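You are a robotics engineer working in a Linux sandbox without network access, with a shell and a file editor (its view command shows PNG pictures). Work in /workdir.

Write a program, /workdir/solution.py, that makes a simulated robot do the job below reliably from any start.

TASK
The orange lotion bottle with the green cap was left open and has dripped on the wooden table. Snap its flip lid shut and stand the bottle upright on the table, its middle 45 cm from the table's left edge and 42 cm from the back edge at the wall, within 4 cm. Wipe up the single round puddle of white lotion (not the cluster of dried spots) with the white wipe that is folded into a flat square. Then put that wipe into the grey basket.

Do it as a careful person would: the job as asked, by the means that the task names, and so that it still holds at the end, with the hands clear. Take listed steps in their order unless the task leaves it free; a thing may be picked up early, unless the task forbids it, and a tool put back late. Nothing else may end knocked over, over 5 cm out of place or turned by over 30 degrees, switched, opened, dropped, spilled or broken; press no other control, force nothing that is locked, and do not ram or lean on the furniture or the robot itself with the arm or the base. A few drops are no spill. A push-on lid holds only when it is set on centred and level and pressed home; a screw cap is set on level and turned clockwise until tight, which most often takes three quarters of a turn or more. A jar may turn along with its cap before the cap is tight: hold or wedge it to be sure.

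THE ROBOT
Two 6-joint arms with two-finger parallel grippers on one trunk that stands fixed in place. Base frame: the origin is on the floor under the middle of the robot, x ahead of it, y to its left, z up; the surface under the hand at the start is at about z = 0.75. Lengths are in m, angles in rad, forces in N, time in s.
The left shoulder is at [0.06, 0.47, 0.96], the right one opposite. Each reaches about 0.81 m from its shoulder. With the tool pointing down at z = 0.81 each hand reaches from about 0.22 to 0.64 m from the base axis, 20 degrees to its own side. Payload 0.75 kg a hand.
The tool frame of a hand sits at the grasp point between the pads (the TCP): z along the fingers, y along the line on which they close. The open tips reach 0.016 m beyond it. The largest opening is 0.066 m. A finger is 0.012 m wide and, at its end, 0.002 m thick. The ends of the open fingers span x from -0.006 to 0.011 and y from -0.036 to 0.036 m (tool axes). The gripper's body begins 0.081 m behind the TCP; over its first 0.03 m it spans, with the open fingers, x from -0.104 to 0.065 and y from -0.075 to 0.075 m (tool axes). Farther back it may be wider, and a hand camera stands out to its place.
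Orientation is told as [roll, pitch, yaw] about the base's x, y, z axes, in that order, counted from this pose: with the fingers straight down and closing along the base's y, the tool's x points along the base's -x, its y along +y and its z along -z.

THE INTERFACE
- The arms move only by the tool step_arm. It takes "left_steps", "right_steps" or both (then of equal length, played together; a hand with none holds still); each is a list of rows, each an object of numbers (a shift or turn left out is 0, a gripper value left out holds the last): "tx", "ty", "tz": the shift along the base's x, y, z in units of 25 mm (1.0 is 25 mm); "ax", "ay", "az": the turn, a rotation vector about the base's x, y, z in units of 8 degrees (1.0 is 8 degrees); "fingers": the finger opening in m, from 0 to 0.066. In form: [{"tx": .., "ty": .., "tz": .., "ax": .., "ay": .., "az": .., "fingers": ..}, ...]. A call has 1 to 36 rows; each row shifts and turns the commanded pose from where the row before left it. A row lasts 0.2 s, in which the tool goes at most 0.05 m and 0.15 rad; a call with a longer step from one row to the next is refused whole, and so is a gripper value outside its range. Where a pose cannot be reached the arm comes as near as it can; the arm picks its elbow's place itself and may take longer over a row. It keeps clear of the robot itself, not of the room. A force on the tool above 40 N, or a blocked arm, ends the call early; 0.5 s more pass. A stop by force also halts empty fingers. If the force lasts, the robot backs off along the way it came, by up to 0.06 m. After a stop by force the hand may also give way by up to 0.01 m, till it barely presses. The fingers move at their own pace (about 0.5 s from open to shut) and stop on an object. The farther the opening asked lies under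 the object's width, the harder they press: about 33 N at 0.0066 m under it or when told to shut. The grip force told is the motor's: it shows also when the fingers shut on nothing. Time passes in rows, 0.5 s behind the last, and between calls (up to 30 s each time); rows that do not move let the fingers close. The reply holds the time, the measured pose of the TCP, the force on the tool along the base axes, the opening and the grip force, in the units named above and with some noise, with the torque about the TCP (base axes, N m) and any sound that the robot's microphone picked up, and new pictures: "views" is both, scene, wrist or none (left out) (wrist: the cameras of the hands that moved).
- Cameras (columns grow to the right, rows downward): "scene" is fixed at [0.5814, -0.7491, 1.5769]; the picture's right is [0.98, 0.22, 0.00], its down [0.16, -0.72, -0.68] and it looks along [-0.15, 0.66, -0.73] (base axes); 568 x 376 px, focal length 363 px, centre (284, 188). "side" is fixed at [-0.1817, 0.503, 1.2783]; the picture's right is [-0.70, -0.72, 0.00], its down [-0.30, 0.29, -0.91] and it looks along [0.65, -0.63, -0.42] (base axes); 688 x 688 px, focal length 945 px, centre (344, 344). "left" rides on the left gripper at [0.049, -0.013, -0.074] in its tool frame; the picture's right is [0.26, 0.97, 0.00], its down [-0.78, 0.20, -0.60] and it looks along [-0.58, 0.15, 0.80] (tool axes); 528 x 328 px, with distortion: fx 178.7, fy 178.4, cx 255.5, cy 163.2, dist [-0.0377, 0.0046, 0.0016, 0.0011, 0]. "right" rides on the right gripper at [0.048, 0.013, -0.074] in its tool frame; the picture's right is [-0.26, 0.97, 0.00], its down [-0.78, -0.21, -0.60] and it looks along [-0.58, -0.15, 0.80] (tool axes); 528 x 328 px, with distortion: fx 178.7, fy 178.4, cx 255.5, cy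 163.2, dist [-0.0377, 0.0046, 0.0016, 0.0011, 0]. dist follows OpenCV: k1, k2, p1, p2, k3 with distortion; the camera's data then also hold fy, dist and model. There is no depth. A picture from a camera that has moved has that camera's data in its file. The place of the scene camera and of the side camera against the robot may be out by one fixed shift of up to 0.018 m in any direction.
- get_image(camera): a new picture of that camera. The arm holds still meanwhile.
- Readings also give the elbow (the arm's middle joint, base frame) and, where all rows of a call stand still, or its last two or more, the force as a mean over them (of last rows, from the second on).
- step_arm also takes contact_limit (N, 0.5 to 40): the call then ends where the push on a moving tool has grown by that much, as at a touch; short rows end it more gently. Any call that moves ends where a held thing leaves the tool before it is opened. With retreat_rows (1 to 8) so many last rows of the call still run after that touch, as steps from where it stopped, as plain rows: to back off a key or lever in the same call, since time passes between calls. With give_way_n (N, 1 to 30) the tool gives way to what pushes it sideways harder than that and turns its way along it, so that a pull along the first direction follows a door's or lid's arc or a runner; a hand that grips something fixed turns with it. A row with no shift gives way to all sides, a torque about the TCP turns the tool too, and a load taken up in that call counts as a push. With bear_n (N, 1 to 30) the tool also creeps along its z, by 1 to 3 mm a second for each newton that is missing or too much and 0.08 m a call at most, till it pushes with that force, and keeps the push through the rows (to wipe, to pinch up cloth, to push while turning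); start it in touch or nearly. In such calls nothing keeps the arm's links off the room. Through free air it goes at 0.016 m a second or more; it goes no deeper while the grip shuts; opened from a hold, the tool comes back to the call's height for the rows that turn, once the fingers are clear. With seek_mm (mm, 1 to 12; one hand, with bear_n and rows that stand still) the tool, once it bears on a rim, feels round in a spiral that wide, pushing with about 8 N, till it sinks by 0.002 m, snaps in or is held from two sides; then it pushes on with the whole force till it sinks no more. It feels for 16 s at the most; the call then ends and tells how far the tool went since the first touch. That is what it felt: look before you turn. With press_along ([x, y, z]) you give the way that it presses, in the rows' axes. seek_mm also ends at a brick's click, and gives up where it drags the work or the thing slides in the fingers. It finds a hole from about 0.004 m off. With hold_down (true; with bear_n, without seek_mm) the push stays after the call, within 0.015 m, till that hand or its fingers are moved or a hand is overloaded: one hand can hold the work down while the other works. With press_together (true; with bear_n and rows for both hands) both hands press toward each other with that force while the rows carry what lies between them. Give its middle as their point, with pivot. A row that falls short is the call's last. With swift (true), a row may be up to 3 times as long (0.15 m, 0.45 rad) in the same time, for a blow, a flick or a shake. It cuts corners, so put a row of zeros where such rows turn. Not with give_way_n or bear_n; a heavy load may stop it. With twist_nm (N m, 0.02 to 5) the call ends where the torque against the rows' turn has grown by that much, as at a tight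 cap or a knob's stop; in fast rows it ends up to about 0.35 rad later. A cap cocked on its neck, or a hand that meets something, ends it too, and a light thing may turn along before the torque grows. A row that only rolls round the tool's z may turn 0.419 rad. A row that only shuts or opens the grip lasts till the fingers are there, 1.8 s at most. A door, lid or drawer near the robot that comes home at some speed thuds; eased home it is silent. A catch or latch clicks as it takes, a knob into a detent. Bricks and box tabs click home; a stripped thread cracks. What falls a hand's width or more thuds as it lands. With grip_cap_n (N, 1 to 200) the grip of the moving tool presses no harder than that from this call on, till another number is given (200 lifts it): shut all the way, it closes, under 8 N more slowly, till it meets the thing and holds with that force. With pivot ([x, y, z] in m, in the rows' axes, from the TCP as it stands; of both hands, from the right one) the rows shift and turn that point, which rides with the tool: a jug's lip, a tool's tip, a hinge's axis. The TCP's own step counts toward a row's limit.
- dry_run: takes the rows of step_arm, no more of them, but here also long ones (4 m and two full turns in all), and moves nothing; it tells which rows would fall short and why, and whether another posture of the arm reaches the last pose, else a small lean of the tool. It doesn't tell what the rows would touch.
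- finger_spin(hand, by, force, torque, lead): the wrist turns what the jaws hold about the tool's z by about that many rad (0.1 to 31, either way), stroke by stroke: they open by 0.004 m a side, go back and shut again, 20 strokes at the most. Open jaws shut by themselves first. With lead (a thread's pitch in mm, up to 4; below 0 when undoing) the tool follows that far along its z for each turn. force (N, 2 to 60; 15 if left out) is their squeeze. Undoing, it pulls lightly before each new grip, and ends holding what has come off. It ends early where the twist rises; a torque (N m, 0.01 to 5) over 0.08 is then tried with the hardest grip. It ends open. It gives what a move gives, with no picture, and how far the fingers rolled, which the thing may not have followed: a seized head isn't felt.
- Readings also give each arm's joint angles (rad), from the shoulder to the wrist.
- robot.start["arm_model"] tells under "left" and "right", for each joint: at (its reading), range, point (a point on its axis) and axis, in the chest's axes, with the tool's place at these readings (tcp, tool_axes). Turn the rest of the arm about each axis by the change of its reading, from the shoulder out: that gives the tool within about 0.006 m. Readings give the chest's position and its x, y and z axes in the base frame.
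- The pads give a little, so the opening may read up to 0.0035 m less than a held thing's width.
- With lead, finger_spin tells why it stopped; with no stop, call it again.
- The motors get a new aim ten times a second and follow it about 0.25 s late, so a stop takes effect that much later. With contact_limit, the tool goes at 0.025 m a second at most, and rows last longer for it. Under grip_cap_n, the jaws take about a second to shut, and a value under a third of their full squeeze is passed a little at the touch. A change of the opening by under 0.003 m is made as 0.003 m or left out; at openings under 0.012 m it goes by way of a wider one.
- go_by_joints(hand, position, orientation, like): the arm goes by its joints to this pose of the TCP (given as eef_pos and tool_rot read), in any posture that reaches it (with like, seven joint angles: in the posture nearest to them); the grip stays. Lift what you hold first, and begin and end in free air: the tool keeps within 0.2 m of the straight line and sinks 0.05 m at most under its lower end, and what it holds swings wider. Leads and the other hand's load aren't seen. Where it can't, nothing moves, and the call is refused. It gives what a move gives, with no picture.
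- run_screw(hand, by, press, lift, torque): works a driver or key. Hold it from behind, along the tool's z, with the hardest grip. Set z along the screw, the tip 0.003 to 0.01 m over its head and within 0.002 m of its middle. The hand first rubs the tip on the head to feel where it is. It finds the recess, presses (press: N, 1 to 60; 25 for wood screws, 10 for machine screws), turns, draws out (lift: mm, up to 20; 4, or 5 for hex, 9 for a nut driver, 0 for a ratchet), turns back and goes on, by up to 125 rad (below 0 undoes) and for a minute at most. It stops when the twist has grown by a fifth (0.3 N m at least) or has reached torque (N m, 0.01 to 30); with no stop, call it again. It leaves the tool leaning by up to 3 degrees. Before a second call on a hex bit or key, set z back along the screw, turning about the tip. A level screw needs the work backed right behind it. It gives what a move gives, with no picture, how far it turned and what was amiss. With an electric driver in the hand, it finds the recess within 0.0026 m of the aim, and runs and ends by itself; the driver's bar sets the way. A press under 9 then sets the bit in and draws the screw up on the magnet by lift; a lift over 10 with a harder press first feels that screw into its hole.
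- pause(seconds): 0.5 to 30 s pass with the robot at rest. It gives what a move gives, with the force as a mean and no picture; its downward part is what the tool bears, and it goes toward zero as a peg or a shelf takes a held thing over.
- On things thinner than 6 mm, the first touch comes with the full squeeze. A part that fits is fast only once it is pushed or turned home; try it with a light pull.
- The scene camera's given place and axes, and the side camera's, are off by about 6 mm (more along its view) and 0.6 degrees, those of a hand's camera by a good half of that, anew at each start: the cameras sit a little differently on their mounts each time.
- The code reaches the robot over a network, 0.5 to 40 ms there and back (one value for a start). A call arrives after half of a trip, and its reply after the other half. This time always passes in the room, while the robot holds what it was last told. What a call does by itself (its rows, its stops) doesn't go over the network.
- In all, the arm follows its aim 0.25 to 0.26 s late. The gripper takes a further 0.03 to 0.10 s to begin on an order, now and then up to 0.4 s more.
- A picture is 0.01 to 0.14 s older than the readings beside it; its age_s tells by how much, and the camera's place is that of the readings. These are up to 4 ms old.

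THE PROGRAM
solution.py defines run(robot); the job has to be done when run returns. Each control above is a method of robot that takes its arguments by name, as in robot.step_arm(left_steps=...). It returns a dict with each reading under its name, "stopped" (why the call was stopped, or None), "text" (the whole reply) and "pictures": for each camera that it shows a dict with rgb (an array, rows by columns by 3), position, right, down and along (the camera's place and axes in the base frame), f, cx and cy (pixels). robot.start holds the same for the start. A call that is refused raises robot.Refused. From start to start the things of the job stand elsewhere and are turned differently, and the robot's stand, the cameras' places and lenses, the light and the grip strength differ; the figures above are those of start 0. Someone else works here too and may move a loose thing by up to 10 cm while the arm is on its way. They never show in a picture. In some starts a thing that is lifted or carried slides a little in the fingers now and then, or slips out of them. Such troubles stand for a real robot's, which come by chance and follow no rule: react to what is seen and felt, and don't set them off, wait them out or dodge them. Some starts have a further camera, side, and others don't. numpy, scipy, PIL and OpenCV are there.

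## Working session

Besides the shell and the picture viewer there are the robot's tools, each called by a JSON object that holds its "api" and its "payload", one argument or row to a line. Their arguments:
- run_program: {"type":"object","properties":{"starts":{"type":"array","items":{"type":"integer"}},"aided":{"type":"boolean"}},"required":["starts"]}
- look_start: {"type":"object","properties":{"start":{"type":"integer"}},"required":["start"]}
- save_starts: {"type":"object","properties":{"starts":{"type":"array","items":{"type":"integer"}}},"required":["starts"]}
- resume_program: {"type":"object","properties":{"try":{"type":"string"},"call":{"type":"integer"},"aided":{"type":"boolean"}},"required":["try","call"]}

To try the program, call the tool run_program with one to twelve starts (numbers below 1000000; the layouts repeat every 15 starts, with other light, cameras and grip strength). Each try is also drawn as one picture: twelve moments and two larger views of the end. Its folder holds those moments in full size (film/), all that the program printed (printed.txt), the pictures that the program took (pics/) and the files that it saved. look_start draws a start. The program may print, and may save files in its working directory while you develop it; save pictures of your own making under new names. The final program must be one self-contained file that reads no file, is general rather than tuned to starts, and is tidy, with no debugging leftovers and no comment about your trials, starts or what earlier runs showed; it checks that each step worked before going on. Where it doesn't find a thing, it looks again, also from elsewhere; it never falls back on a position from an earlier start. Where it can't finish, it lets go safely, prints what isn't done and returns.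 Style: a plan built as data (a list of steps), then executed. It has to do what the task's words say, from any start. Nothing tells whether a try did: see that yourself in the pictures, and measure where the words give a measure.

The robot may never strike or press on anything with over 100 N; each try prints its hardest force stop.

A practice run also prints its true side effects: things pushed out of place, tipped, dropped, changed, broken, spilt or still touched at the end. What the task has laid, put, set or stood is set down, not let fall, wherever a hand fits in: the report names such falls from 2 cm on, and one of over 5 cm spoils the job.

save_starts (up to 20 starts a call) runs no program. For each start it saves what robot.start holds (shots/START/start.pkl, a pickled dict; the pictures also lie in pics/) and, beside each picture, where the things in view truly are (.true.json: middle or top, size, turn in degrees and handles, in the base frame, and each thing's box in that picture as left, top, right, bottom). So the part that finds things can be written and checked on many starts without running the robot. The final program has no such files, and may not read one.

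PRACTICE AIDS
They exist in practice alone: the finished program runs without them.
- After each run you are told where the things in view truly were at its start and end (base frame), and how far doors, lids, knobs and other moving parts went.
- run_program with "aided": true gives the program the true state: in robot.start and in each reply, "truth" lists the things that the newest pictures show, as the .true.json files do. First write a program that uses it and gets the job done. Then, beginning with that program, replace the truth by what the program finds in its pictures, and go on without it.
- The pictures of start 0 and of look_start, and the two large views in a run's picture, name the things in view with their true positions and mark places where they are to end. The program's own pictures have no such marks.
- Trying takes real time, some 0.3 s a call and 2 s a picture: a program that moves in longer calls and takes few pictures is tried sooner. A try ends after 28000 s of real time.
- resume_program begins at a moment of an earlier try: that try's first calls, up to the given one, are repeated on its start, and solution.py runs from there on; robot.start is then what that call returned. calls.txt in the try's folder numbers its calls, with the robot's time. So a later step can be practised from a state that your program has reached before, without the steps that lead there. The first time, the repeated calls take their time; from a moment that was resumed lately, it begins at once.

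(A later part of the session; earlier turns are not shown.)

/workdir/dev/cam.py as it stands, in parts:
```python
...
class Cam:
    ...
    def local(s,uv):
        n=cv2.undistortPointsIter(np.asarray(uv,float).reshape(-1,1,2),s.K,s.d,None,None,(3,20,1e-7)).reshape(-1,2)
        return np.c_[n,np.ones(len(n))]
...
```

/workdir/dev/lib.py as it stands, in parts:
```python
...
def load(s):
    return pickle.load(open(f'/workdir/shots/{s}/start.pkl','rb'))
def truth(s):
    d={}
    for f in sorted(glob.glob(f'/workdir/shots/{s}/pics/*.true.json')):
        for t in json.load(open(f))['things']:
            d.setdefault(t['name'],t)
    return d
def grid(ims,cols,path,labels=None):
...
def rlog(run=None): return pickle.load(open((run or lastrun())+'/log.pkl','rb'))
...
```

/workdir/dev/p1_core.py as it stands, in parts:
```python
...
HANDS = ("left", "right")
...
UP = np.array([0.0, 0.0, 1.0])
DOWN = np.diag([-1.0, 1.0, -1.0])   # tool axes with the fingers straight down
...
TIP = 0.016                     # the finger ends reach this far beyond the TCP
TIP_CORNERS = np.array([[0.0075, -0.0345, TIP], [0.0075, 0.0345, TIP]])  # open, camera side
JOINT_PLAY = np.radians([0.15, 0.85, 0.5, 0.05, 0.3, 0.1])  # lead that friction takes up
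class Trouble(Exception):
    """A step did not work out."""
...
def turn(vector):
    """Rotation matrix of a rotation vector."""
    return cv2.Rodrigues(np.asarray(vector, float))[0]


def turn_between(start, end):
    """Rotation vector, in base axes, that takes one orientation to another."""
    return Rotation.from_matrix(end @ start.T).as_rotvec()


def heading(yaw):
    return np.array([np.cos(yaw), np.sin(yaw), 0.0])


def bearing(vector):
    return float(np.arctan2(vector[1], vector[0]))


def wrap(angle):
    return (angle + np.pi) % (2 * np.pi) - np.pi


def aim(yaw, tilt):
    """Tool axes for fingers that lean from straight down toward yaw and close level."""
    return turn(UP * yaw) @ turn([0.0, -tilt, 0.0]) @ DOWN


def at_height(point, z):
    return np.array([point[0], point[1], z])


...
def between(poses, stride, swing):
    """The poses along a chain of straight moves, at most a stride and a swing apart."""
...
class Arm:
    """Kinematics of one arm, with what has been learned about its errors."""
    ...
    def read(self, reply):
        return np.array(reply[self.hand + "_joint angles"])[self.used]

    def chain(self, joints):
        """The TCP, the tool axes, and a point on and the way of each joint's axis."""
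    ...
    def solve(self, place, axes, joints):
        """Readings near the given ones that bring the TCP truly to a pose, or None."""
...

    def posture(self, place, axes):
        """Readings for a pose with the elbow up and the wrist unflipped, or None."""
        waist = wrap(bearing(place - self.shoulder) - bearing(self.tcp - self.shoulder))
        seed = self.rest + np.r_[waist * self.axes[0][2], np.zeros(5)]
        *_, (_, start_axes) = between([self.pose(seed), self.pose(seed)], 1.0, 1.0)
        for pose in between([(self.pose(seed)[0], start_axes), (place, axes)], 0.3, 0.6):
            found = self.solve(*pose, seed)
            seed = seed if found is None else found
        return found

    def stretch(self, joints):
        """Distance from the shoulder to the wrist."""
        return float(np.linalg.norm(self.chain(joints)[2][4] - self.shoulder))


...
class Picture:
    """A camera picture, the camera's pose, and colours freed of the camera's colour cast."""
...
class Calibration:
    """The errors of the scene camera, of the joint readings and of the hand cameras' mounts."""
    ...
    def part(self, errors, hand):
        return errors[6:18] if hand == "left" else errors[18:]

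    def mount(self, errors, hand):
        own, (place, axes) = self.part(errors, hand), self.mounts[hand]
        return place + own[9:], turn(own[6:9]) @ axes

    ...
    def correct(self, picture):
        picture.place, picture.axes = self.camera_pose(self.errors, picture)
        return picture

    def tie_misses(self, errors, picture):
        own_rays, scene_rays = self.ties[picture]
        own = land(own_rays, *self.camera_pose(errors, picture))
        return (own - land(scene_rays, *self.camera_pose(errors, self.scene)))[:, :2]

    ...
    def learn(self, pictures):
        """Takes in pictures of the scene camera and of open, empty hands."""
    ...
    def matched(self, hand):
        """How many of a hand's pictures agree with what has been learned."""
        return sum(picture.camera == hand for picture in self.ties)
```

```bash
cd /workdir/dev; cat > c10.py <<'E'
from lib import *
import sys,time
exec(open('p1_core.py').read())
np.set_printoptions(precision=1,suppress=True,linewidth=200)
for s in map(int,sys.argv[1:]):
    L=rlog(f'../runs/006_start{s}'); st=L[0]; arms={h:Arm(st,h) for h in HANDS}; cal=Calibration(arms,st); t=time.time()
    P=[Picture('scene',L[0]['pictures']['scene']),Picture('scene',L[2]['pictures']['scene'])]
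    for i in range(len(L)):
        for h,c in L[i]['pictures'].items():
            if h in HANDS: P.append(Picture(h,c,arms[h].read(L[i]))); P[-1].i=i; P[-1].read=(np.array(L[i][h+'_eef_pos']),L[i][h+'_tool_rot'])
    cal.learn(P)
    pickle.dump(cal,open(f'cal{s}.pkl','wb'))
E
export OMP_NUM_THREADS=1; python c10.py 9 16 > /tmp/a.txt & python c10.py 8 13; wait; cat /tmp/a.txt
cat > c11.py <<'E'
from lib import *
import sys,time
exec(open('p1_core.py').read())
np.set_printoptions(precision=1,suppress=True,linewidth=200)
for s in(9,16,8,13):
    cal=pickle.load(open(f'cal{s}.pkl','rb'))
    def show(z,tag,f):
        print(s,tag,'scene',np.degrees(z[:3]),z[3:6]*1000,'rms',np.sqrt(np.mean([f(z,p)**2 for p in cal.ties])).round(5)*1000,len(cal.ties),np.degrees(z[30:]))
        for b in(6,18): print('  dq',np.degrees(z[b:b+6]),'cam',np.degrees(z[b+6:b+9]),z[b+9:b+12]*1000)
    show(cal.errors,'base',cal.tie_misses)
    print('   fk-read',np.array([cal.arms[p.camera].chain(p.joints)[0]-p.read[0] for p in cal.ties]).std(0)*1000)
    for p in cal.ties:
        tcp,R,pts,ax=cal.arms[p.camera].chain(p.joints)
        ms=[((pts[1]+pts[2])/2,0.5,2),((pts[2]+pts[4])/2,0.6,3),(tcp-0.11*R[:,2],0.9,6)]
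        p.tau=np.array([sum(m*np.cross(c-pts[j],-UP)@ax[j] for c,m,k in ms if j<k) for j in range(6)]); p.j0=p.joints
    def tm(z,p):
        p.joints=p.j0+p.tau*np.r_[0,z[30:34],0]; return cal.tie_misses(z[:30],p)
    def misses(z):
        errors=z[:30]; parts=[errors/cal.SPREAD,z[30:]/0.3]+[tm(z,p)/0.002 for p in cal.ties]
        for hand, rays in cal.corners.items():
            place, axes = cal.mount(errors, hand); local = (TIP_CORNERS - place) @ axes
            parts.append((local / local[:, 2:] - rays)[:, :2] / 0.002)
        return np.concatenate([part.ravel() for part in parts])
    o=least_squares(misses,np.r_[cal.errors,0,0,0,0],loss='soft_l1',x_scale=0.01); show(o.x,'sag',tm)
E
python c11.py
```

```text
9 base scene [-0.   0.3  1. ] [ 1.2 15.8 15.1] rms 1.32 25 []
  dq [-0.4  0.1  0.5 -2.7  2.8 -2.3] cam [ 0.   0.1 -0.1] [-4.6  3.4  7.4]
  dq [ 0.8  0.2 -0.3  1.3 -1.1  0.5] cam [0.1 0.2 0.1] [-2.3 -3.  -2.2]
   fk-read [0.3 0.3 0.3]
9 sag scene [-0.   0.3  1. ] [ 1.4 16.3 15.6] rms 1.28 25 [-0.1 -0.   4.8  2. ]
  dq [-0.5  0.1  0.5 -2.6  2.9 -2.4] cam [ 0.  -0.  -0.1] [-4.6  3.4  7.8]
  dq [ 0.8  0.3 -0.3  1.3 -1.   0.5] cam [0.1 0.2 0.1] [-2.3 -2.8 -2. ]
16 base scene [ 0.2  0.1 -0. ] [ 9.5 14.8  1. ] rms 1.4 24 []
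  dq [-0.8 -0.4  0.7  3.  -2.1  1.9] cam [-0.1  0.2 -0.2] [-4.6 -3.4  6.3]
  dq [ 1.4  0.4  0.1 -3.5 -0.9  1.9] cam [0.4 0.2 0.1] [0.8 3.4 4.8]
   fk-read [0.3 0.2 0.3]
16 sag scene [ 0.2  0.1 -0.1] [12.3 14.   2. ] rms 1.36 24 [-0.6 -1.3  4.2  1.9]
  dq [-0.9  0.5  0.5  3.  -1.8  1.8] cam [-0.1  0.  -0.1] [-4.1 -3.4  6. ]
  dq [ 1.3  0.8  0.4 -3.6 -0.7  1.9] cam [0.3 0.2 0.1] [0.9 3.4 4.6]
8 base scene [-0.3  0.9  0.6] [-8.4 -6.8  6.2] rms 1.0 22 []
  dq [-1.   0.3 -0.5  1.3  2.   3.5] cam [ 0.  -0.2 -0.5] [ 3.1  2.5 -6.8]
  dq [ 0.5 -0.2  0.8  0.1 -1.9 -3.8] cam [ 0.2 -0.4  0. ] [ 3.7 -2.4 -3.2]
   fk-read [0.2 0.3 0.3]
8 sag scene [-0.3  0.9  0.6] [-8.2 -6.5  6.7] rms 0.99 22 [-0.1 -0.7  2.1  2. ]
  dq [-1.   0.4 -0.4  1.3  2.1  3.5] cam [ 0.  -0.3 -0.5] [ 3.1  2.4 -6.6]
  dq [ 0.5 -0.1  1.   0.1 -1.9 -3.8] cam [ 0.2 -0.4  0. ] [ 3.6 -2.4 -3.2]
13 base scene [ 0.3 -0.2 -0.2] [-10.    3.2   7.1] rms 0.78 23 []
  dq [-0.1  0.4 -0.3 -0.1  0.9 -0.9] cam [-0.1 -0.1 -0.1] [10.5 -3.4 -5.7]
  dq [ 0.1 -0.1  0.4  0.8 -0.9 -0.4] cam [-0.  -0.3 -0.1] [ 0.5 -1.4 -5.5]
   fk-read [0.3 0.3 0.2]
13 sag scene [ 0.3 -0.2 -0.2] [-10.5   2.7   6.5] rms 0.7699999999999999 23 [ 0.   0.5  0.4 -0.8]
  dq [-0.1  0.4 -0.4 -0.1  0.9 -0.9] cam [-0.1 -0.1 -0.1] [10.5 -3.4 -5.8]
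  dq [ 0.2 -0.1  0.2  0.8 -0.9 -0.4] cam [-0.1 -0.3 -0.1] [ 0.4 -1.5 -5.4]
```

```bash
cd /workdir/dev; python - <<'E'
s=open('p1_core.py').read()
a=s.index("        *_, (_, start_axes)"); b=s.index("            found = self.solve")
s=s[:a]+"        for pose in between([self.pose(seed), (place, axes)], 0.3, 0.6):\n"+s[b:]
open('p1_core.py','w').write(s)
E
cat > p3_rig.py <<'E'


# ---------------------------------------------------------------- moving

ROW_KEYS = ("tx", "ty", "tz", "ax", "ay", "az")
ROW_UNITS = np.array([0.025] * 3 + [np.radians(8)] * 3)
CLEAR = 0.98    # a TCP at this height is above all that stands on the table


def rows_for(shift, spin=(0, 0, 0), count=1):
    """At least count equal rows that add up to a shift and a turn."""
    count = int(np.ceil(max(np.linalg.norm(shift) / 0.048, np.linalg.norm(spin) / 0.145, count)))
    return [dict(zip(ROW_KEYS, (np.r_[shift, spin] / ROW_UNITS / count).tolist()))
            for _ in range(count)]


class Rig:
    """The robot, moved by true poses and with the joints' friction allowed for."""

    def __init__(self, robot):
        self.robot, self.reply = robot, robot.start
        self.arms = {hand: Arm(robot.start, hand) for hand in HANDS}
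        self.calibration = Calibration(self.arms, robot.start)
        self.heard = ""

    def place(self, hand):
        return self.arms[hand].pose()[0]

    def axes(self, hand):
        return self.arms[hand].pose()[1]

    def opening(self, hand):
        return self.reply[hand + "_gripper_width"]

    def pictures(self, reply):
        return [self.calibration.correct(
                    Picture(name, data, self.arms[name].read(reply) if name in HANDS else None))
                for name, data in reply["pictures"].items() if name in HANDS + ("scene",)]

    def play(self, hand, rows, **options):
        """Plays rows of any number. Gives whether all of them ran."""
        for first in range(0, len(rows), 36):
            self.reply = self.robot.step_arm(**{hand + "_steps": rows[first:first + 36]},
                                             **options)
            for arm in self.arms.values():
                arm.joints = arm.read(self.reply)
            lines = self.reply["text"].splitlines()
            self.heard += " ".join(line for line in lines if line.startswith("heard"))
            if self.reply["stopped"] or "out of reach" in self.reply["text"]:
                self.arms[hand].lead = np.zeros(6)
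                return False
        return True

    def look(self, hand, scene=False):
        """A picture of a hand's camera, and one of the scene camera if asked for."""
        self.play(hand, [{"tx": 0.0}], views="both" if scene else "wrist")
        found = {picture.camera: picture for picture in self.pictures(self.reply)}
        return [found[hand], found["scene"]] if scene else [found[hand]]

    def look_scene(self):
        return self.pictures(self.robot.get_image(camera="scene"))

    def grip(self, hand, opening, **options):
        self.play(hand, [{"fingers": float(opening)}], **options)
        return self.opening(hand)

    def track(self, hand, poses, stride=0.035, swing=0.12, joints=None):
        """The readings along straight moves through poses, or None where there is no way."""
        arm, track = self.arms[hand], []
        joints = arm.joints if joints is None else joints
        for pose in between([arm.pose(joints)] + list(poses), stride, swing):
            joints = arm.solve(*pose, joints)
            if joints is None:
                return None
            track.append(joints)
        return track

    def move(self, hand, poses, stride=0.035, **options):
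        """Goes through poses. Each joint is led by its play, so that friction leaves no lag."""
        arm, track = self.arms[hand], self.track(hand, poses, stride)
        if track is None:
            raise Trouble(f"the {hand} hand cannot reach {np.round(poses[-1][0], 2)}")
        joints, lead, rows = arm.joints, arm.lead, []
        before = arm.chain(joints + lead)
        for goal in track:
            lead = np.clip(lead + 8 * (goal - joints), -JOINT_PLAY, JOINT_PLAY)
            joints, after = goal, arm.chain(goal + lead)
            rows += rows_for(after[0] - before[0], turn_between(before[1], after[1]))
            before = after
        if not self.play(hand, rows, **options):
            return False
        arm.lead = np.clip(joints + lead - arm.joints, -JOINT_PLAY, JOINT_PLAY)
        return True

    def go(self, hand, place, axes=None, via=(), stride=0.035, within=0.003, tries=4):
        """Goes to a pose in free air, and corrects till the TCP is within that distance."""
        axes = self.axes(hand) if axes is None else axes
        poses = list(via) + [(place, axes)]
        for _ in range(tries):
            if not self.move(hand, poses, stride):
                raise Trouble(f"the {hand} hand was stopped on its way")
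            slant = np.linalg.norm(turn_between(self.axes(hand), axes))
            if np.linalg.norm(self.place(hand) - place) < within and slant < 6 * within:
                break
            poses, stride = poses[-1:], min(stride, 0.01)

    def travel(self, hand, place, axes, within=0.01):
        """Goes to a pose by way of the clear height."""
        here, here_axes = self.arms[hand].pose()
        via = [(at_height(point, CLEAR), turned) for point, turned
               in ((here, here_axes), (place, axes)) if point[2] < CLEAR - 0.01]
        self.go(hand, place, axes, via, within=within)


# ---------------------------------------------------------------- the job's steps

# (x, y, z) of the TCP, and yaw and tilt of the fingers in degrees
PARKED = {"left": ((0.30, 0.42, 1.03), -10, 0), "right": ((0.28, -0.36, 1.03), 25, 0)}
LOOKOUTS = {
    "right": [((0.30, -0.10, 1.00), 45, 0), ((0.33, -0.15, 0.99), 80, 45),
              ((0.44, -0.22, 1.05), 0, 0), ((0.30, -0.22, 0.98), 10, 15), PARKED["right"]],
    "left": [((0.34, 0.26, 1.00), -45, 25), ((0.40, 0.27, 0.99), -80, 50),
             ((0.42, 0.20, 1.03), -80, 0), ((0.54, 0.36, 1.04), 0, 10),
             ((0.38, 0.32, 1.05), 0, 0), PARKED["left"]],
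}


def pose_of(entry):
    place, yaw, tilt = entry
    return np.array(place), aim(np.radians(yaw), np.radians(tilt))


def survey(rig):
    pictures = rig.pictures(rig.robot.start)
    for hand, lookouts in LOOKOUTS.items():
        for lookout in lookouts:
            rig.move(hand, [pose_of(lookout)])
            pictures += rig.look(hand)
    pictures += rig.look_scene()
    rig.calibration.learn(pictures)
    return pictures
E
cat > dbg.py <<'E'


# ---- development only
import pickle, time as _time
np.set_printoptions(precision=4,suppress=True,linewidth=200)
class Tap:
    def __init__(s,robot):
        s.r=robot; s.start=robot.start; s.Refused=robot.Refused; s.log=[dict(robot.start)]; s.truth={}; s.f=open('dbg.txt','w'); s.rig=None; s.upd(robot.start)
    def upd(s,rep):
        for t in (rep.get('truth') or []): s.truth[t['name']]=t
    def note(s,*a):
        print(*a,file=s.f); s.f.flush()
    def __getattr__(s,name):
        def call(**kw):
            rep=getattr(s.r,name)(**kw); s.upd(rep); d=dict(rep); d['kw']=kw; s.log.append(d)
            h='left' if 'left_steps' in kw else 'right' if 'right_steps' in kw else kw.get('hand')
            if h and s.rig:
                a=s.rig.arms[h]; p,R=a.pose(a.read(rep)); d['errors']=s.rig.calibration.errors.copy()
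                extra=[t for t in rep['text'].split('\n') if not t.startswith(('left_','right_','chest','time','stops so','left joints','right joints'))]
                s.note(len(s.log)-1,h[0],f"t={rep['time_s']:.0f} n={len(kw.get(h+'_steps',[]))}",(p*1000).round(1),'tilt %.1f yaw %.1f roll %.1f'%(np.degrees(np.arccos(-R[2,2])),np.degrees(bearing(R[:,1]))-90,np.degrees(np.arcsin(R[2,1]))),'F',rep[h+'_ft_force'],'w',rep[h+'_gripper_width'],rep[h+'_grip_force'],{k:v for k,v in kw.items() if 'steps' not in k} or '',extra or '')
            else: s.note(len(s.log)-1,name,kw)
            return rep
        return call
    def save(s): pickle.dump(s.log,open('log.pkl','wb'))
E
cat > x1.py <<'E'
def run(robot):
    tap=Tap(robot); rig=Rig(tap); tap.rig=rig
    try: main(rig,tap)
    finally: tap.save()
def main(rig,tap):
    survey(rig); cal=rig.calibration; z=cal.errors
    tap.note('cal',[cal.matched(h) for h in HANDS],np.degrees(z[18:24]),z[3:6])
    h='right'; arm=rig.arms[h]
    def wipe():
        t=tap.truth['folded wet wipe']; tap.note('   wipe',t['centre'],t['top_z'],t['lies_open']); return np.array(t['centre']),t['top_z']
    c0,_=wipe()
    for opening,force,yaw,tilt in[(0.05,4,45,8),(0.05,10,45,8),(0.06,16,45,8),(0.035,10,0,0),(0.066,10,90,0)]:
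        c,_=wipe(); R=aim(np.radians(yaw),np.radians(tilt)); tap.note('TRY',opening,force,yaw,tilt)
        rig.grip(h,opening)
        p=at_height(c,0.758)-R@[0.002,0,TIP]
        if rig.place(h)[2]>0.9: rig.travel(h,p+0.04*UP,R,within=0.003)
        else: rig.go(h,p+0.04*UP,R)
        rig.look(h)
        rig.go(h,p+0.004*UP,R,stride=0.01,within=0.002)
        rig.play(h,[{'tx':0.0}]*8,bear_n=force); rig.look(h)
        rig.play(h,[{'fingers':0.0}]*3,bear_n=force); rig.look(h)
        rig.go(h,rig.place(h)+0.05*UP,R,stride=0.01,within=0.01)
        rig.look(h,scene=True)
        c,top=wipe()
        if top>0.785: break
    else: return
    pud=c0+[-0.054,-0.137,0]
    p=at_height(pud,0.75)-R@[0.002,0,TIP]
    rig.go(h,p+[0,0.05,0.05],R); rig.look(h,scene=True)
    for k in range(3):
        rig.go(h,p+[0,0.045,0.012],R,stride=0.01,tries=1)
        rig.play(h,[{'tx':0.0}]*5,bear_n=3)
        rig.play(h,rows_for([0,-0.09,0],count=10),bear_n=3); rig.look(h)
        rig.go(h,rig.place(h)+0.06*UP,R,stride=0.01,within=0.01)
        rig.go(h,p+[0.05,0.02,0.09],R,within=0.01); rig.look(h,scene=True); wipe()
E
cat > mk.sh <<'E'
#!/bin/bash
cd /workdir/dev; cat "$@" > ../solution.py; python -m py_compile ../solution.py && echo built
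E
chmod +x mk.sh; ./mk.sh p1_core.py p3_rig.py dbg.py x1.py
```

```text
built
```

{"api": "run_program", "payload": {
  "starts": [9],
  "aided": true
}}

```text
start 9: the program ran to its end; ended at 110 s after 67 calls; force stops 0; side effects: wipe folded is still touched; picture: runs/007_start9/film.png
truly, at the start (base frame, m): hand lotion flip lid middle [0.425, 0.15, 0.891], turned to 100.0 degrees (shut 0.0, open 150.0); hand lotion bottle middle [0.414, 0.133, 0.809], turned -34.0 degrees; wooden table top [0.498, -0.13, 0.75], turned -90.0 degrees; folded wet wipe middle [0.339, -0.038, 0.752], its own corners [[0.306, 0.0, 0.75], [0.305, 0.0, 0.75], [0.306, -0.001, 0.751], [0.307, 0.0, 0.751]], 27% lying open; plastic basket middle [0.565, -0.202, 0.788], turned -17.0 degrees; hand lotion cap middle [0.414, 0.133, 0.868], turned -34.0 degrees; crumpled wet wipe middle [0.478, -0.258, 0.762], its own corners [[0.422, -0.31, 0.779], [0.503, -0.301, 0.753], [0.539, -0.239, 0.771], [0.444, -0.221, 0.753]], 53% lying open; pack of wet wipes middle [0.602, -0.248, 0.759]; fresh wet wipe middle [0.601, -0.248, 0.76], its own corners [[0.561, -0.314, 0.76], [0.597, -0.325, 0.76], [0.64, -0.181, 0.76], [0.605, -0.171, 0.76]], 67% lying open; elbow rub flip lid middle [0.751, 0.171, 0.893], turned to -0.0 degrees (shut 0.0, open 150.0); night lotion flip lid middle [0.755, 0.249, 0.893], turned to -0.0 degrees (shut 0.0, open 150.0); elbow rub cap middle [0.751, 0.171, 0.88], turned -94.0 degrees; night lotion cap middle [0.755, 0.25, 0.88], turned -86.0 degrees
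truly, at the end (base frame, m): hand lotion flip lid middle [0.425, 0.15, 0.891], turned to 100.0 degrees (shut 0.0, open 150.0); hand lotion bottle middle [0.414, 0.133, 0.809], turned -34.0 degrees; wooden table top [0.498, -0.13, 0.75], turned -90.0 degrees; folded wet wipe middle [0.335, -0.158, 0.835], its own corners [[0.35, -0.146, 0.818], [0.316, -0.15, 0.82], [0.317, -0.144, 0.818], [0.315, -0.139, 0.83]], 11% lying open; plastic basket middle [0.565, -0.202, 0.788], turned -17.0 degrees; crumpled wet wipe middle [0.478, -0.258, 0.762], its own corners [[0.422, -0.31, 0.779], [0.503, -0.301, 0.753], [0.539, -0.239, 0.771], [0.444, -0.221, 0.753]], 53% lying open; pack of wet wipes middle [0.602, -0.248, 0.759]; fresh wet wipe middle [0.601, -0.248, 0.76], its own corners [[0.561, -0.314, 0.76], [0.597, -0.325, 0.76], [0.64, -0.181, 0.76], [0.605, -0.171, 0.76]], 67% lying open; hand lotion cap middle [0.414, 0.133, 0.868], turned -34.0 degrees
truly, parts that move: hand lotion flip lid turns from 0 (shut) to 150 (open) degrees: 100 at the start, 100 to 100 on the way, 100 at the end; elbow rub flip lid turns from 0 (shut) to 150 (open) degrees: -0 at the start, -0 to -0 on the way, -0 at the end; night lotion flip lid turns from 0 (shut) to 150 (open) degrees: -0 at the start, -0 to -0 on the way, -0 at the end; foot talc flip lid turns from 0 (shut) to 150 (open) degrees: -0 at the start, -0 to -0 on the way, -0 at the end
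```

```bash
cd /workdir/dev; sed -n '24,200p' ../runs/007_start9/dbg.txt | cut -c1-190; cat > sh.py <<'E'
from lib import *
import sys
run=sorted(glob.glob(f'/workdir/runs/{sys.argv[1]}*'))[0]; L=rlog(run); a=int(sys.argv[2]); b=int(sys.argv[3]) if len(sys.argv)>3 else 9999; cams=sys.argv[4].split(',') if len(sys.argv)>4 else None
ims=[];lab=[]
for i,r in enumerate(L):
    if a<=i<=b:
        for n,c in (r.get('pictures') or {}).items():
            if n!='side' and (cams is None or n in cams) or (cams and n in cams):
                im=c['rgb']; ims.append(cv2.resize(im,(528,328)) if n!='scene' else im[24:352,20:548]); lab.append(f'{i} {n}')
print(len(ims)); grid(ims[:16],3 if len(ims)<=12 else 4,'../view/a.png',lab)
E
python sh.py 007 24
```

```text
cal [7, 6] [ 0.4085 -0.1182 -0.0935  1.2483 -0.8375  0.0726] [0.0005 0.0123 0.0196]
   wipe [0.339, -0.038, 0.752] 0.758 0.27
   wipe [0.339, -0.038, 0.752] 0.758 0.27
TRY 0.05 4 45 8
24 r t=49 n=1 [ 281.2 -351.6 1040.7] tilt 2.9 yaw 24.9 roll 2.0 F [5.5, 2.9, 0.6] w 0.0499 0.1  
25 r t=53 n=15 [337.1 -42.  805.3] tilt 7.0 yaw 45.4 roll -0.1 F [3.2, 3.2, 5.1] w 0.0499 0.1  
26 r t=53 n=1 [337.  -42.6 804.8] tilt 6.9 yaw 44.8 roll -0.2 F [-3.3, -4.9, -6.0] w 0.0499 0.2  
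27 r t=54 n=2 [337.4 -37.8 810.3] tilt 7.2 yaw 45.1 roll -0.2 F [-1.0, -2.5, -7.6] w 0.0499 0.0  
28 r t=55 n=1 [338.9 -36.5 815.8] tilt 8.3 yaw 45.3 roll -0.1 F [11.1, 17.6, -4.3] w 0.0499 0.1  
29 r t=56 n=1 [338.5 -37.1 815.2] tilt 8.2 yaw 45.3 roll -0.2 F [10.9, 16.8, -4.3] w 0.0499 0.0 {'views': 'wrist'} 
30 r t=57 n=4 [339.  -37.7 784.5] tilt 9.0 yaw 44.8 roll 0.0 F [1.4, 4.2, 4.8] w 0.0499 0.0  
31 r t=58 n=1 [337.7 -40.5 775.5] tilt 7.5 yaw 44.8 roll 0.1 F [-10.2, -15.4, 2.7] w 0.0499 0.0  
32 r t=59 n=1 [339.  -38.3 777.4] tilt 7.9 yaw 44.8 roll 0.2 F [-5.0, -7.9, -0.3] w 0.0499 0.1  
33 r t=61 n=8 [343.6 -31.5 768.9] tilt 9.3 yaw 45.1 roll 0.4 F [-10.4, -14.4, 9.0] w 0.0499 0.0 {'bear_n': 4} 
34 r t=61 n=1 [343.6 -31.5 768.9] tilt 9.3 yaw 45.1 roll 0.4 F [-9.1, -12.9, 8.3] w 0.0499 0.2 {'views': 'wrist'} 
35 r t=67 n=3 [344.6 -30.  768.2] tilt 9.4 yaw 45.1 roll 0.5 F [-4.1, -5.8, 9.6] w 0.003 3.1 {'bear_n': 4} 
36 r t=68 n=1 [344.6 -30.  768.2] tilt 9.4 yaw 45.1 roll 0.5 F [-3.3, -6.9, 9.5] w 0.003 2.8 {'views': 'wrist'} 
37 r t=70 n=6 [340.8 -37.2 796.4] tilt 6.1 yaw 44.8 roll -0.5 F [-1.6, -2.8, -8.0] w 0.0029 3.9  
38 r t=71 n=3 [345.  -28.9 817.3] tilt 7.5 yaw 45.3 roll -0.2 F [0.5, 0.6, -7.4] w 0.0029 3.2  
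39 r t=72 n=1 [345.4 -28.8 818.4] tilt 7.7 yaw 45.3 roll -0.3 F [1.8, 2.4, -7.3] w 0.0029 3.4 {'views': 'both'} 
   wipe [0.344, -0.034, 0.8] 0.82 0.13
40 r t=73 n=4 [ 288.  -120.3  829.3] tilt 9.0 yaw 44.7 roll 0.3 F [8.9, 12.8, -4.1] w 0.0029 3.5  
41 r t=74 n=2 [ 284.9 -124.8  823.4] tilt 9.2 yaw 44.8 roll 0.4 F [3.9, 5.6, 3.7] w 0.0029 3.5  
42 r t=75 n=1 [ 283.6 -127.   817.6] tilt 8.2 yaw 45.2 roll 0.1 F [-7.7, -11.9, 2.1] w 0.0029 3.0  
43 r t=75 n=1 [ 283.4 -127.3  817.5] tilt 8.1 yaw 45.2 roll 0.1 F [-6.3, -10.2, 2.7] w 0.0029 3.3 {'views': 'both'} 
44 r t=77 n=4 [ 284.5 -130.9  778.2] tilt 8.5 yaw 45.3 roll 0.1 F [1.7, 3.8, 5.6] w 0.0029 3.2  
45 r t=78 n=5 [ 285.3 -131.4  771.4] tilt 8.4 yaw 45.3 roll -0.0 F [0.9, 1.9, 5.7] w 0.0029 3.4 {'bear_n': 3} 
46 r t=81 n=10 [ 292.5 -210.   768.9] tilt 9.9 yaw 45.0 roll -0.0 F [5.6, 16.7, 11.4] w 0.0022 32.9 {'bear_n': 3} 
47 r t=82 n=1 [ 292.4 -210.1  768.6] tilt 10.0 yaw 45.1 roll -0.0 F [6.1, 16.4, 10.7] w 0.0022 33.2 {'views': 'wrist'} 
48 r t=83 n=7 [ 288.  -221.2  820.8] tilt 6.5 yaw 45.2 roll -0.2 F [-1.7, -1.8, -10.7] w 0.0022 32.8  
49 r t=84 n=2 [ 293.  -211.1  828.9] tilt 7.7 yaw 44.4 roll -0.0 F [-0.9, -2.1, -10.9] w 0.0022 32.7  
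50 r t=86 n=3 [ 335.7 -155.6  854.8] tilt 7.6 yaw 44.8 roll -0.0 F [-8.5, -10.8, 0.4] w 0.0022 33.0  
51 r t=86 n=1 [ 336.2 -155.   855.4] tilt 7.6 yaw 44.8 roll -0.0 F [-8.9, -11.0, 0.4] w 0.0022 32.7 {'views': 'both'} 
   wipe [0.334, -0.159, 0.834] 0.857 0.11
52 r t=89 n=10 [ 283.1 -131.9  778. ] tilt 7.7 yaw 45.1 roll -0.1 F [3.5, 2.8, 5.7] w 0.0022 33.1  
53 r t=90 n=5 [ 282.2 -132.1  771.2] tilt 7.6 yaw 45.2 roll -0.2 F [1.0, 0.6, 5.6] w 0.0022 32.6 {'bear_n': 3} 
54 r t=93 n=10 [ 289.1 -211.2  768.5] tilt 9.6 yaw 45.3 roll -0.3 F [6.0, 14.6, 11.4] w 0.0022 32.9 {'bear_n': 3} 
55 r t=94 n=1 [ 289.1 -211.   768.5] tilt 9.6 yaw 45.5 roll -0.3 F [5.4, 14.2, 12.4] w 0.0022 33.3 {'views': 'wrist'} 
56 r t=96 n=7 [ 285.6 -221.7  822.5] tilt 6.2 yaw 44.9 roll -0.2 F [-2.2, -0.5, -10.7] w 0.0022 32.7  
57 r t=96 n=2 [ 289.  -212.6  828.6] tilt 7.7 yaw 44.6 roll -0.1 F [0.2, -1.4, -8.2] w 0.0022 32.7  
58 r t=98 n=3 [ 334.2 -157.4  854.7] tilt 7.7 yaw 45.0 roll -0.0 F [-8.6, -11.7, 0.3] w 0.0022 33.6  
59 r t=98 n=1 [ 334.7 -156.8  855. ] tilt 7.7 yaw 45.0 roll -0.0 F [-8.8, -11.5, 0.2] w 0.0022 32.8 {'views': 'both'} 
   wipe [0.334, -0.16, 0.836] 0.856 0.11
60 r t=101 n=10 [ 285.  -130.8  777.9] tilt 8.2 yaw 45.1 roll -0.3 F [3.1, 2.4, 5.8] w 0.0022 32.6  
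61 r t=102 n=5 [ 283.9 -131.6  770.9] tilt 7.9 yaw 45.2 roll -0.4 F [0.1, -1.6, 5.9] w 0.0022 33.0 {'bear_n': 3} 
62 r t=105 n=10 [ 290.8 -208.7  769.2] tilt 10.1 yaw 45.4 roll -0.4 F [6.3, 15.5, 10.8] w 0.0022 33.1 {'bear_n': 3} 
63 r t=106 n=1 [ 291.3 -208.9  769.2] tilt 10.2 yaw 45.4 roll -0.3 F [5.1, 15.2, 12.7] w 0.0022 32.9 {'views': 'wrist'} 
64 r t=108 n=7 [ 289.8 -220.2  822.4] tilt 5.9 yaw 44.6 roll -0.3 F [0.1, -1.2, -9.5] w 0.0022 32.7  
65 r t=108 n=2 [ 291.1 -209.4  830. ] tilt 7.5 yaw 44.8 roll -0.0 F [-0.2, -0.6, -9.1] w 0.0022 33.2  
66 r t=110 n=3 [ 334.2 -155.7  854. ] tilt 8.1 yaw 45.0 roll 0.1 F [-8.9, -11.3, 0.1] w 0.0022 32.7  
67 r t=110 n=1 [ 334.7 -155.   854.2] tilt 8.1 yaw 45.0 roll 0.1 F [-8.7, -11.2, -0.5] w 0.0022 33.0 {'views': 'both'} 
   wipe [0.335, -0.158, 0.835] 0.854 0.11
16
```

View /workdir/view/a.png

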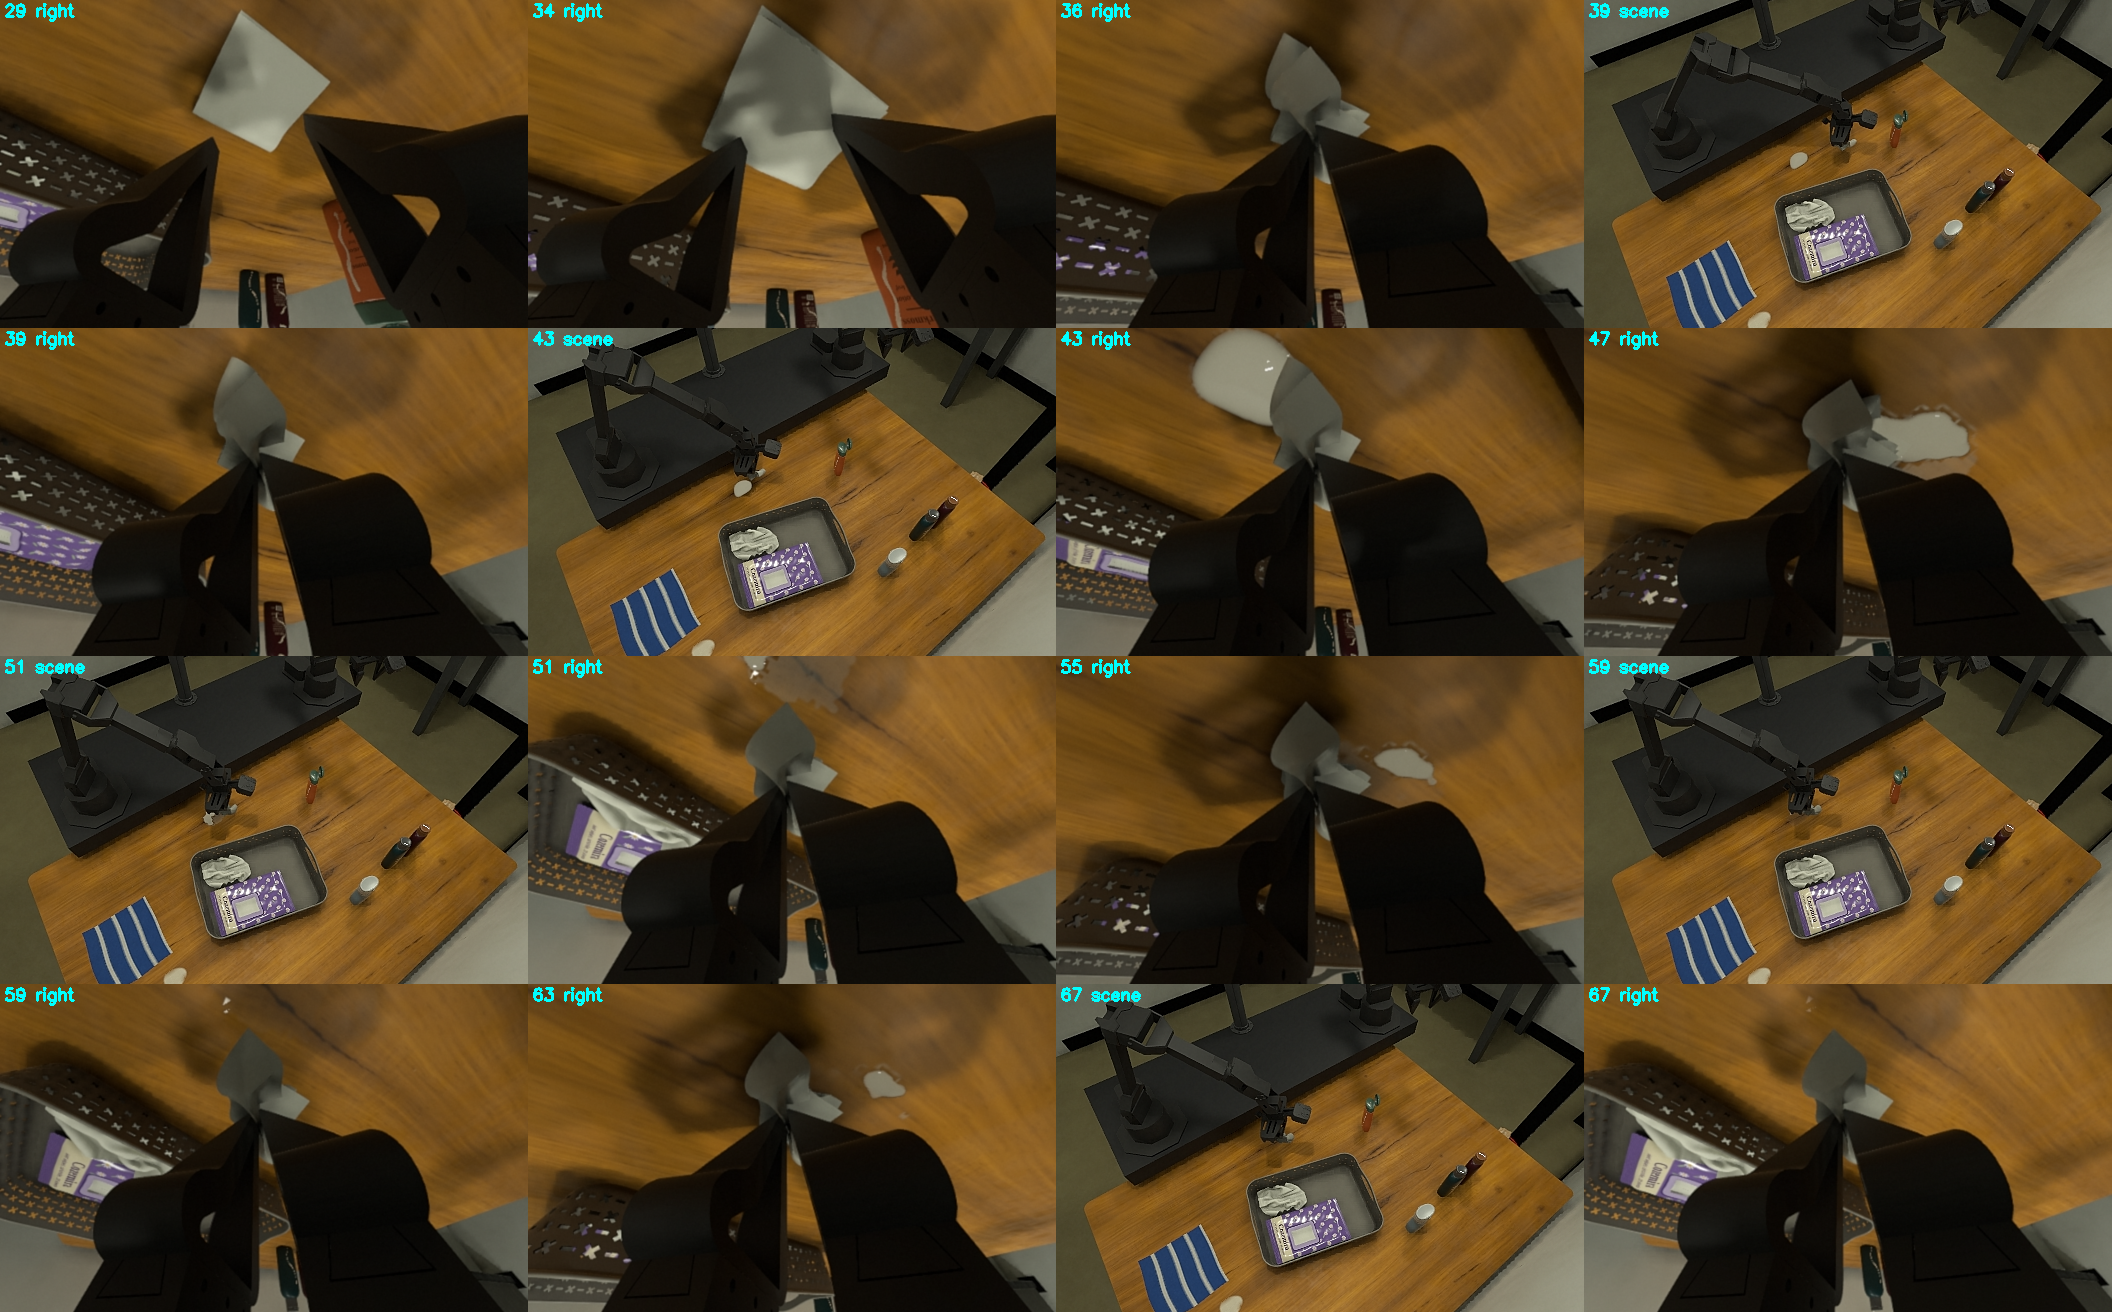

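```bash
cd /workdir/dev; cat > g1.py <<'E'
from lib import *
exec(open('p1_core.py').read())
np.set_printoptions(precision=0,suppress=True,linewidth=200)
for s in range(15):
    st=load(s); T=truth(s); b=T['hand lotion bottle']; k=T['plastic basket']; ty=T['wooden table']['top'][1]
    o=f"{s} ty {ty} b {b['centre'][:2]} {b['yaw']:.0f} k {k['centre'][:2]} {k['yaw']:.0f} |"
    for h in HANDS:
        A=Arm(st,h); p=at_height(b['centre'],0.83); rad=bearing(p-A.shoulder)
        y=np.radians(b['yaw']); y=y if abs(wrap(y-rad))<np.pi/2 else y+np.pi
        o+=f' {h[0]} off {np.degrees(wrap(y-rad)):.0f}'
        for t in(60,40):
            q=A.posture(p,aim(y,np.radians(t)))
            o+=' --' if q is None else f' {A.stretch(q):.2f} {np.degrees(q[3:5])}'
    print(o)
E
python g1.py
```

```text
0 ty -0.08 b [0.337, 0.165] -161 k [0.557, -0.286] -96 | l off 67 0.38 [-71.  66.] 0.38 [-54.  52.] r off -47 0.59 [-64.  56.] --
1 ty -0.13 b [0.38, 0.108] 138 k [0.569, -0.287] -13 | l off 7 0.31 [-165.   36.] 0.36 [-96.   6.] r off 77 -- --
2 ty -0.13 b [0.45, 0.085] -90 k [0.602, -0.202] -82 | l off -45 0.44 [87. 50.] 0.47 [53. 42.] r off 35 0.55 [77. 39.] 0.58 [35. 49.]
3 ty -0.18 b [0.371, 0.013] 1 k [0.556, -0.242] -165 | l off 57 0.48 [-75.  60.] 0.49 [-49.  53.] r off -56 0.50 [-74.  59.] 0.51 [-47.  54.]
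4 ty -0.08 b [0.465, 0.117] -69 k [0.653, -0.189] -57 | l off -28 0.39 [114.  37.] 0.43 [60. 26.] r off 56 -- --
5 ty -0.18 b [0.355, 0.079] -25 k [0.724, -0.344] -85 | l off 28 0.35 [-119.   41.] 0.38 [-72.  24.] r off -87 -- --
6 ty -0.13 b [0.371, 0.079] 2 k [0.66, -0.251] -98 | l off 54 0.42 [-82.  57.] 0.44 [-55.  46.] r off -58 0.56 [-67.  64.] 0.57 [-42.  64.]
7 ty -0.08 b [0.325, 0.178] 65 k [0.679, -0.207] -142 | l off -67 0.37 [71. 66.] 0.36 [54. 52.] r off -3 0.53 [-131.    4.] 0.57 [-4. 33.]
8 ty -0.18 b [0.494, 0.032] 142 k [0.623, -0.259] 77 | l off 7 0.45 [ 28. -19.] 0.49 [-20.  18.] r off -87 -- --
9 ty -0.13 b [0.414, 0.133] -34 k [0.565, -0.202] -17 | l off 10 0.32 [-158.   35.] 0.36 [-86.   8.] r off 86 -- --
10 ty -0.13 b [0.319, 0.066] 85 k [0.506, -0.286] -175 | l off -38 0.36 [104.  47.] 0.39 [67. 32.] r off 21 0.44 [119.  28.] 0.48 [45. 24.]
11 ty -0.08 b [0.476, 0.179] 115 k [0.545, -0.179] -11 | l off -30 0.37 [114.  41.] 0.40 [66. 26.] r off 58 -- --
12 ty -0.13 b [0.515, 0.112] 3 k [0.63, -0.226] 101 | l off 41 0.46 [-89.  45.] 0.49 [-50.  40.] r off -49 -- --
13 ty -0.08 b [0.368, 0.2] -82 k [0.687, -0.125] 93 | l off -41 0.30 [102.  52.] 0.32 [74. 34.] r off 33 -- --
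14 ty -0.08 b [0.37, 0.154] -54 k [0.68, -0.225] 53 | l off -8 0.27 [-18. -41.] 0.32 [-60.  -9.] r off 62 -- --
```

```bash
cd /workdir/dev; python - <<'E'
s=open('p1_core.py').read()
a=s.index("    def posture(self"); b=s.index("    def stretch")
s=s[:a]+'''    def posture(self, place, axes, bend=1):
        """Readings for a pose with the wrist bent down (1) or up (-1), or None."""
        waist = wrap(bearing(place - self.shoulder) - bearing(self.tcp - self.shoulder))
        waist = self.rest[0] + waist * self.axes[0][2]
        for roll in (0.0, 1.3, -1.3):
            joints = self.solve(place, axes, np.array([waist, 0.2, 1.6, roll, bend, -roll]))
            if joints is not None and joints[4] * bend > 0:
                return joints
        return None

'''+s[b:]
open('p1_core.py','w').write(s)
s=open('p3_rig.py').read()
a=s.index("    def play(self"); b=s.index("    def look(self")
s=s[:a]+'''    def take_in(self, hand, reply):
        """Notes the readings of a reply. Gives whether the call ran to its end."""
        self.reply = reply
        for arm in self.arms.values():
            arm.joints = arm.read(reply)
        self.heard += "".join(line for line in reply["text"].splitlines() if "heard" in line)
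        if reply["stopped"] or "out of reach" in reply["text"]:
            self.arms[hand].lead = np.zeros(6)
            return False
        return True

    def play(self, hand, rows, **options):
        """Plays rows of any number. Gives whether all of them ran."""
        calls = (self.robot.step_arm(**{hand + "_steps": rows[first:first + 36]}, **options)
                 for first in range(0, len(rows), 36))
        return all(self.take_in(hand, reply) for reply in calls)

    def swing(self, hand, joints):
        """Goes by the joints to a posture, in free air."""
        arm = self.arms[hand]
        place, axes = arm.chain(joints)[:2]
        like = np.array(self.reply[hand + "_joint angles"], float)
        like[arm.used] = joints
        orientation = Rotation.from_matrix(axes @ DOWN).as_euler("xyz")
        self.take_in(hand, self.robot.go_by_joints(
            hand=hand, position=place.tolist(), orientation=orientation.tolist(),
            like=like.tolist()))
        arm.lead = np.clip(joints - arm.joints, -JOINT_PLAY, JOINT_PLAY)

'''+s[b:]
open('p3_rig.py','w').write(s)
s=open('dbg.py').read()
s=s.replace("'F',rep[h+'_ft_force']","'q',np.degrees(a.read(rep)[3:]).round(0),'F',rep[h+'_ft_force']").replace("if 'steps' not in k}","if 'steps' not in k and k not in('like','position','orientation','hand')}")
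open('dbg.py','w').write(s)
E
cat > x2.py <<'E'
def run(robot):
    tap=Tap(robot); rig=Rig(tap); tap.rig=rig
    try: main(rig,tap)
    finally: tap.save()
def main(rig,tap):
    survey(rig); cal=rig.calibration; z=cal.errors; rad=np.radians
    tap.note('cal',[cal.matched(h) for h in HANDS],np.degrees(z[6:12]),z[3:6])
    L,R='left','right'; arm=rig.arms[L]
    def bt():
        t=tap.truth['hand lotion bottle']; l=tap.truth['hand lotion flip lid']; tap.note('   bottle',t['centre'],t['yaw'],t['tilt'],'lid',l['now']); return np.array(t['centre']),rad(t['yaw'])
    c,yaw0=bt(); ty=tap.truth['wooden table']['top'][1]
    rad0=bearing(c-arm.shoulder); yaw=yaw0 if abs(wrap(yaw0-rad0))<np.pi/2 else wrap(yaw0+np.pi); side=1 if yaw==yaw0 else -1
    T=rad(60); A=aim(yaw,T); g=at_height(c,0.835); pre=g-0.07*A[:,2]
    q=arm.posture(at_height(pre,1.02),A,-1); tap.note('q',np.degrees(q))
    rig.swing(L,q); P=rig.look(L)
    rig.go(L,pre,A); rig.look(L,scene=True); c,_=bt(); g=at_height(c,0.835)
    for d in(0.045,0.02,0): rig.go(L,g-d*A[:,2],A,stride=0.01,within=0.004 if d else 0.002)
    rig.look(L); rig.grip(L,0.0,grip_cap_n=15); rig.look(L,scene=True); bt()
    rig.go(L,g+0.02*UP,A,stride=0.006,within=0.005); rig.look(L,scene=True); bt()
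    w=np.array([0.40,ty+0.19,0.835]); yw=rad(-85); B=aim(yw,T)
    rig.go(L,w+0.02*UP,B,stride=0.015); rig.look(L,scene=True); bt()
    rig.go(L,w+0.006*UP,B,stride=0.004); rig.go(L,w-0.001*UP,B,stride=0.003,tries=2,within=0.002); rig.look(L,scene=True); c,yaw0=bt()
    back=heading(yaw0+np.pi/2); C=aim(yw+np.pi,rad(50)); low=C@[0.007,0,TIP]
    def at(b,z): return at_height(c+b*back,z)-low+heading(yw+np.pi)*0.0
    rig.grip(R,0.0)
    rig.travel(R,at(0.045,0.93)-0.03*C[:,2],C); rig.look(R,scene=True)
    rig.go(R,at(0.045,0.893),C,stride=0.01,within=0.002); rig.look(R,scene=True); bt()
    for b in(0.03,0.015,0.005,-0.005):
        rig.go(R,at(b,0.893),C,stride=0.005,tries=2); rig.look(R); bt()
    rig.look(L,scene=True)
    for f in(3,6,10,15,22):
        rig.play(R,[{'tx':0.0}]*8,bear_n=f,press_along=[0,0,-1],views='wrist'); bt()
        if 'click' in rig.heard: break
    rig.go(R,rig.place(R)+0.04*UP,C,within=0.01); rig.go(R,rig.place(R)-0.05*C[:,2],C,within=0.01); rig.look(R,scene=True); bt()
    rig.travel(R,*pose_of(PARKED[R]))
    rig.go(L,w+0.02*UP,B,stride=0.006,within=0.005)
    goal=np.array([0.58,ty+0.18,0.835]); B=aim(bearing(goal-arm.shoulder)-rad(20),T)
    rig.go(L,goal+0.02*UP,B,stride=0.015); rig.look(L,scene=True); bt()
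    rig.go(L,goal+0.006*UP,B,stride=0.004); rig.go(L,goal-0.001*UP,B,stride=0.003,tries=2,within=0.002); rig.look(L,scene=True); bt()
    rig.grip(L,0.05); rig.go(L,goal-0.07*B[:,2],B,stride=0.01,within=0.01); rig.look(L,scene=True); bt()
E
./mk.sh p1_core.py p3_rig.py dbg.py x2.py
```

```text
built
```

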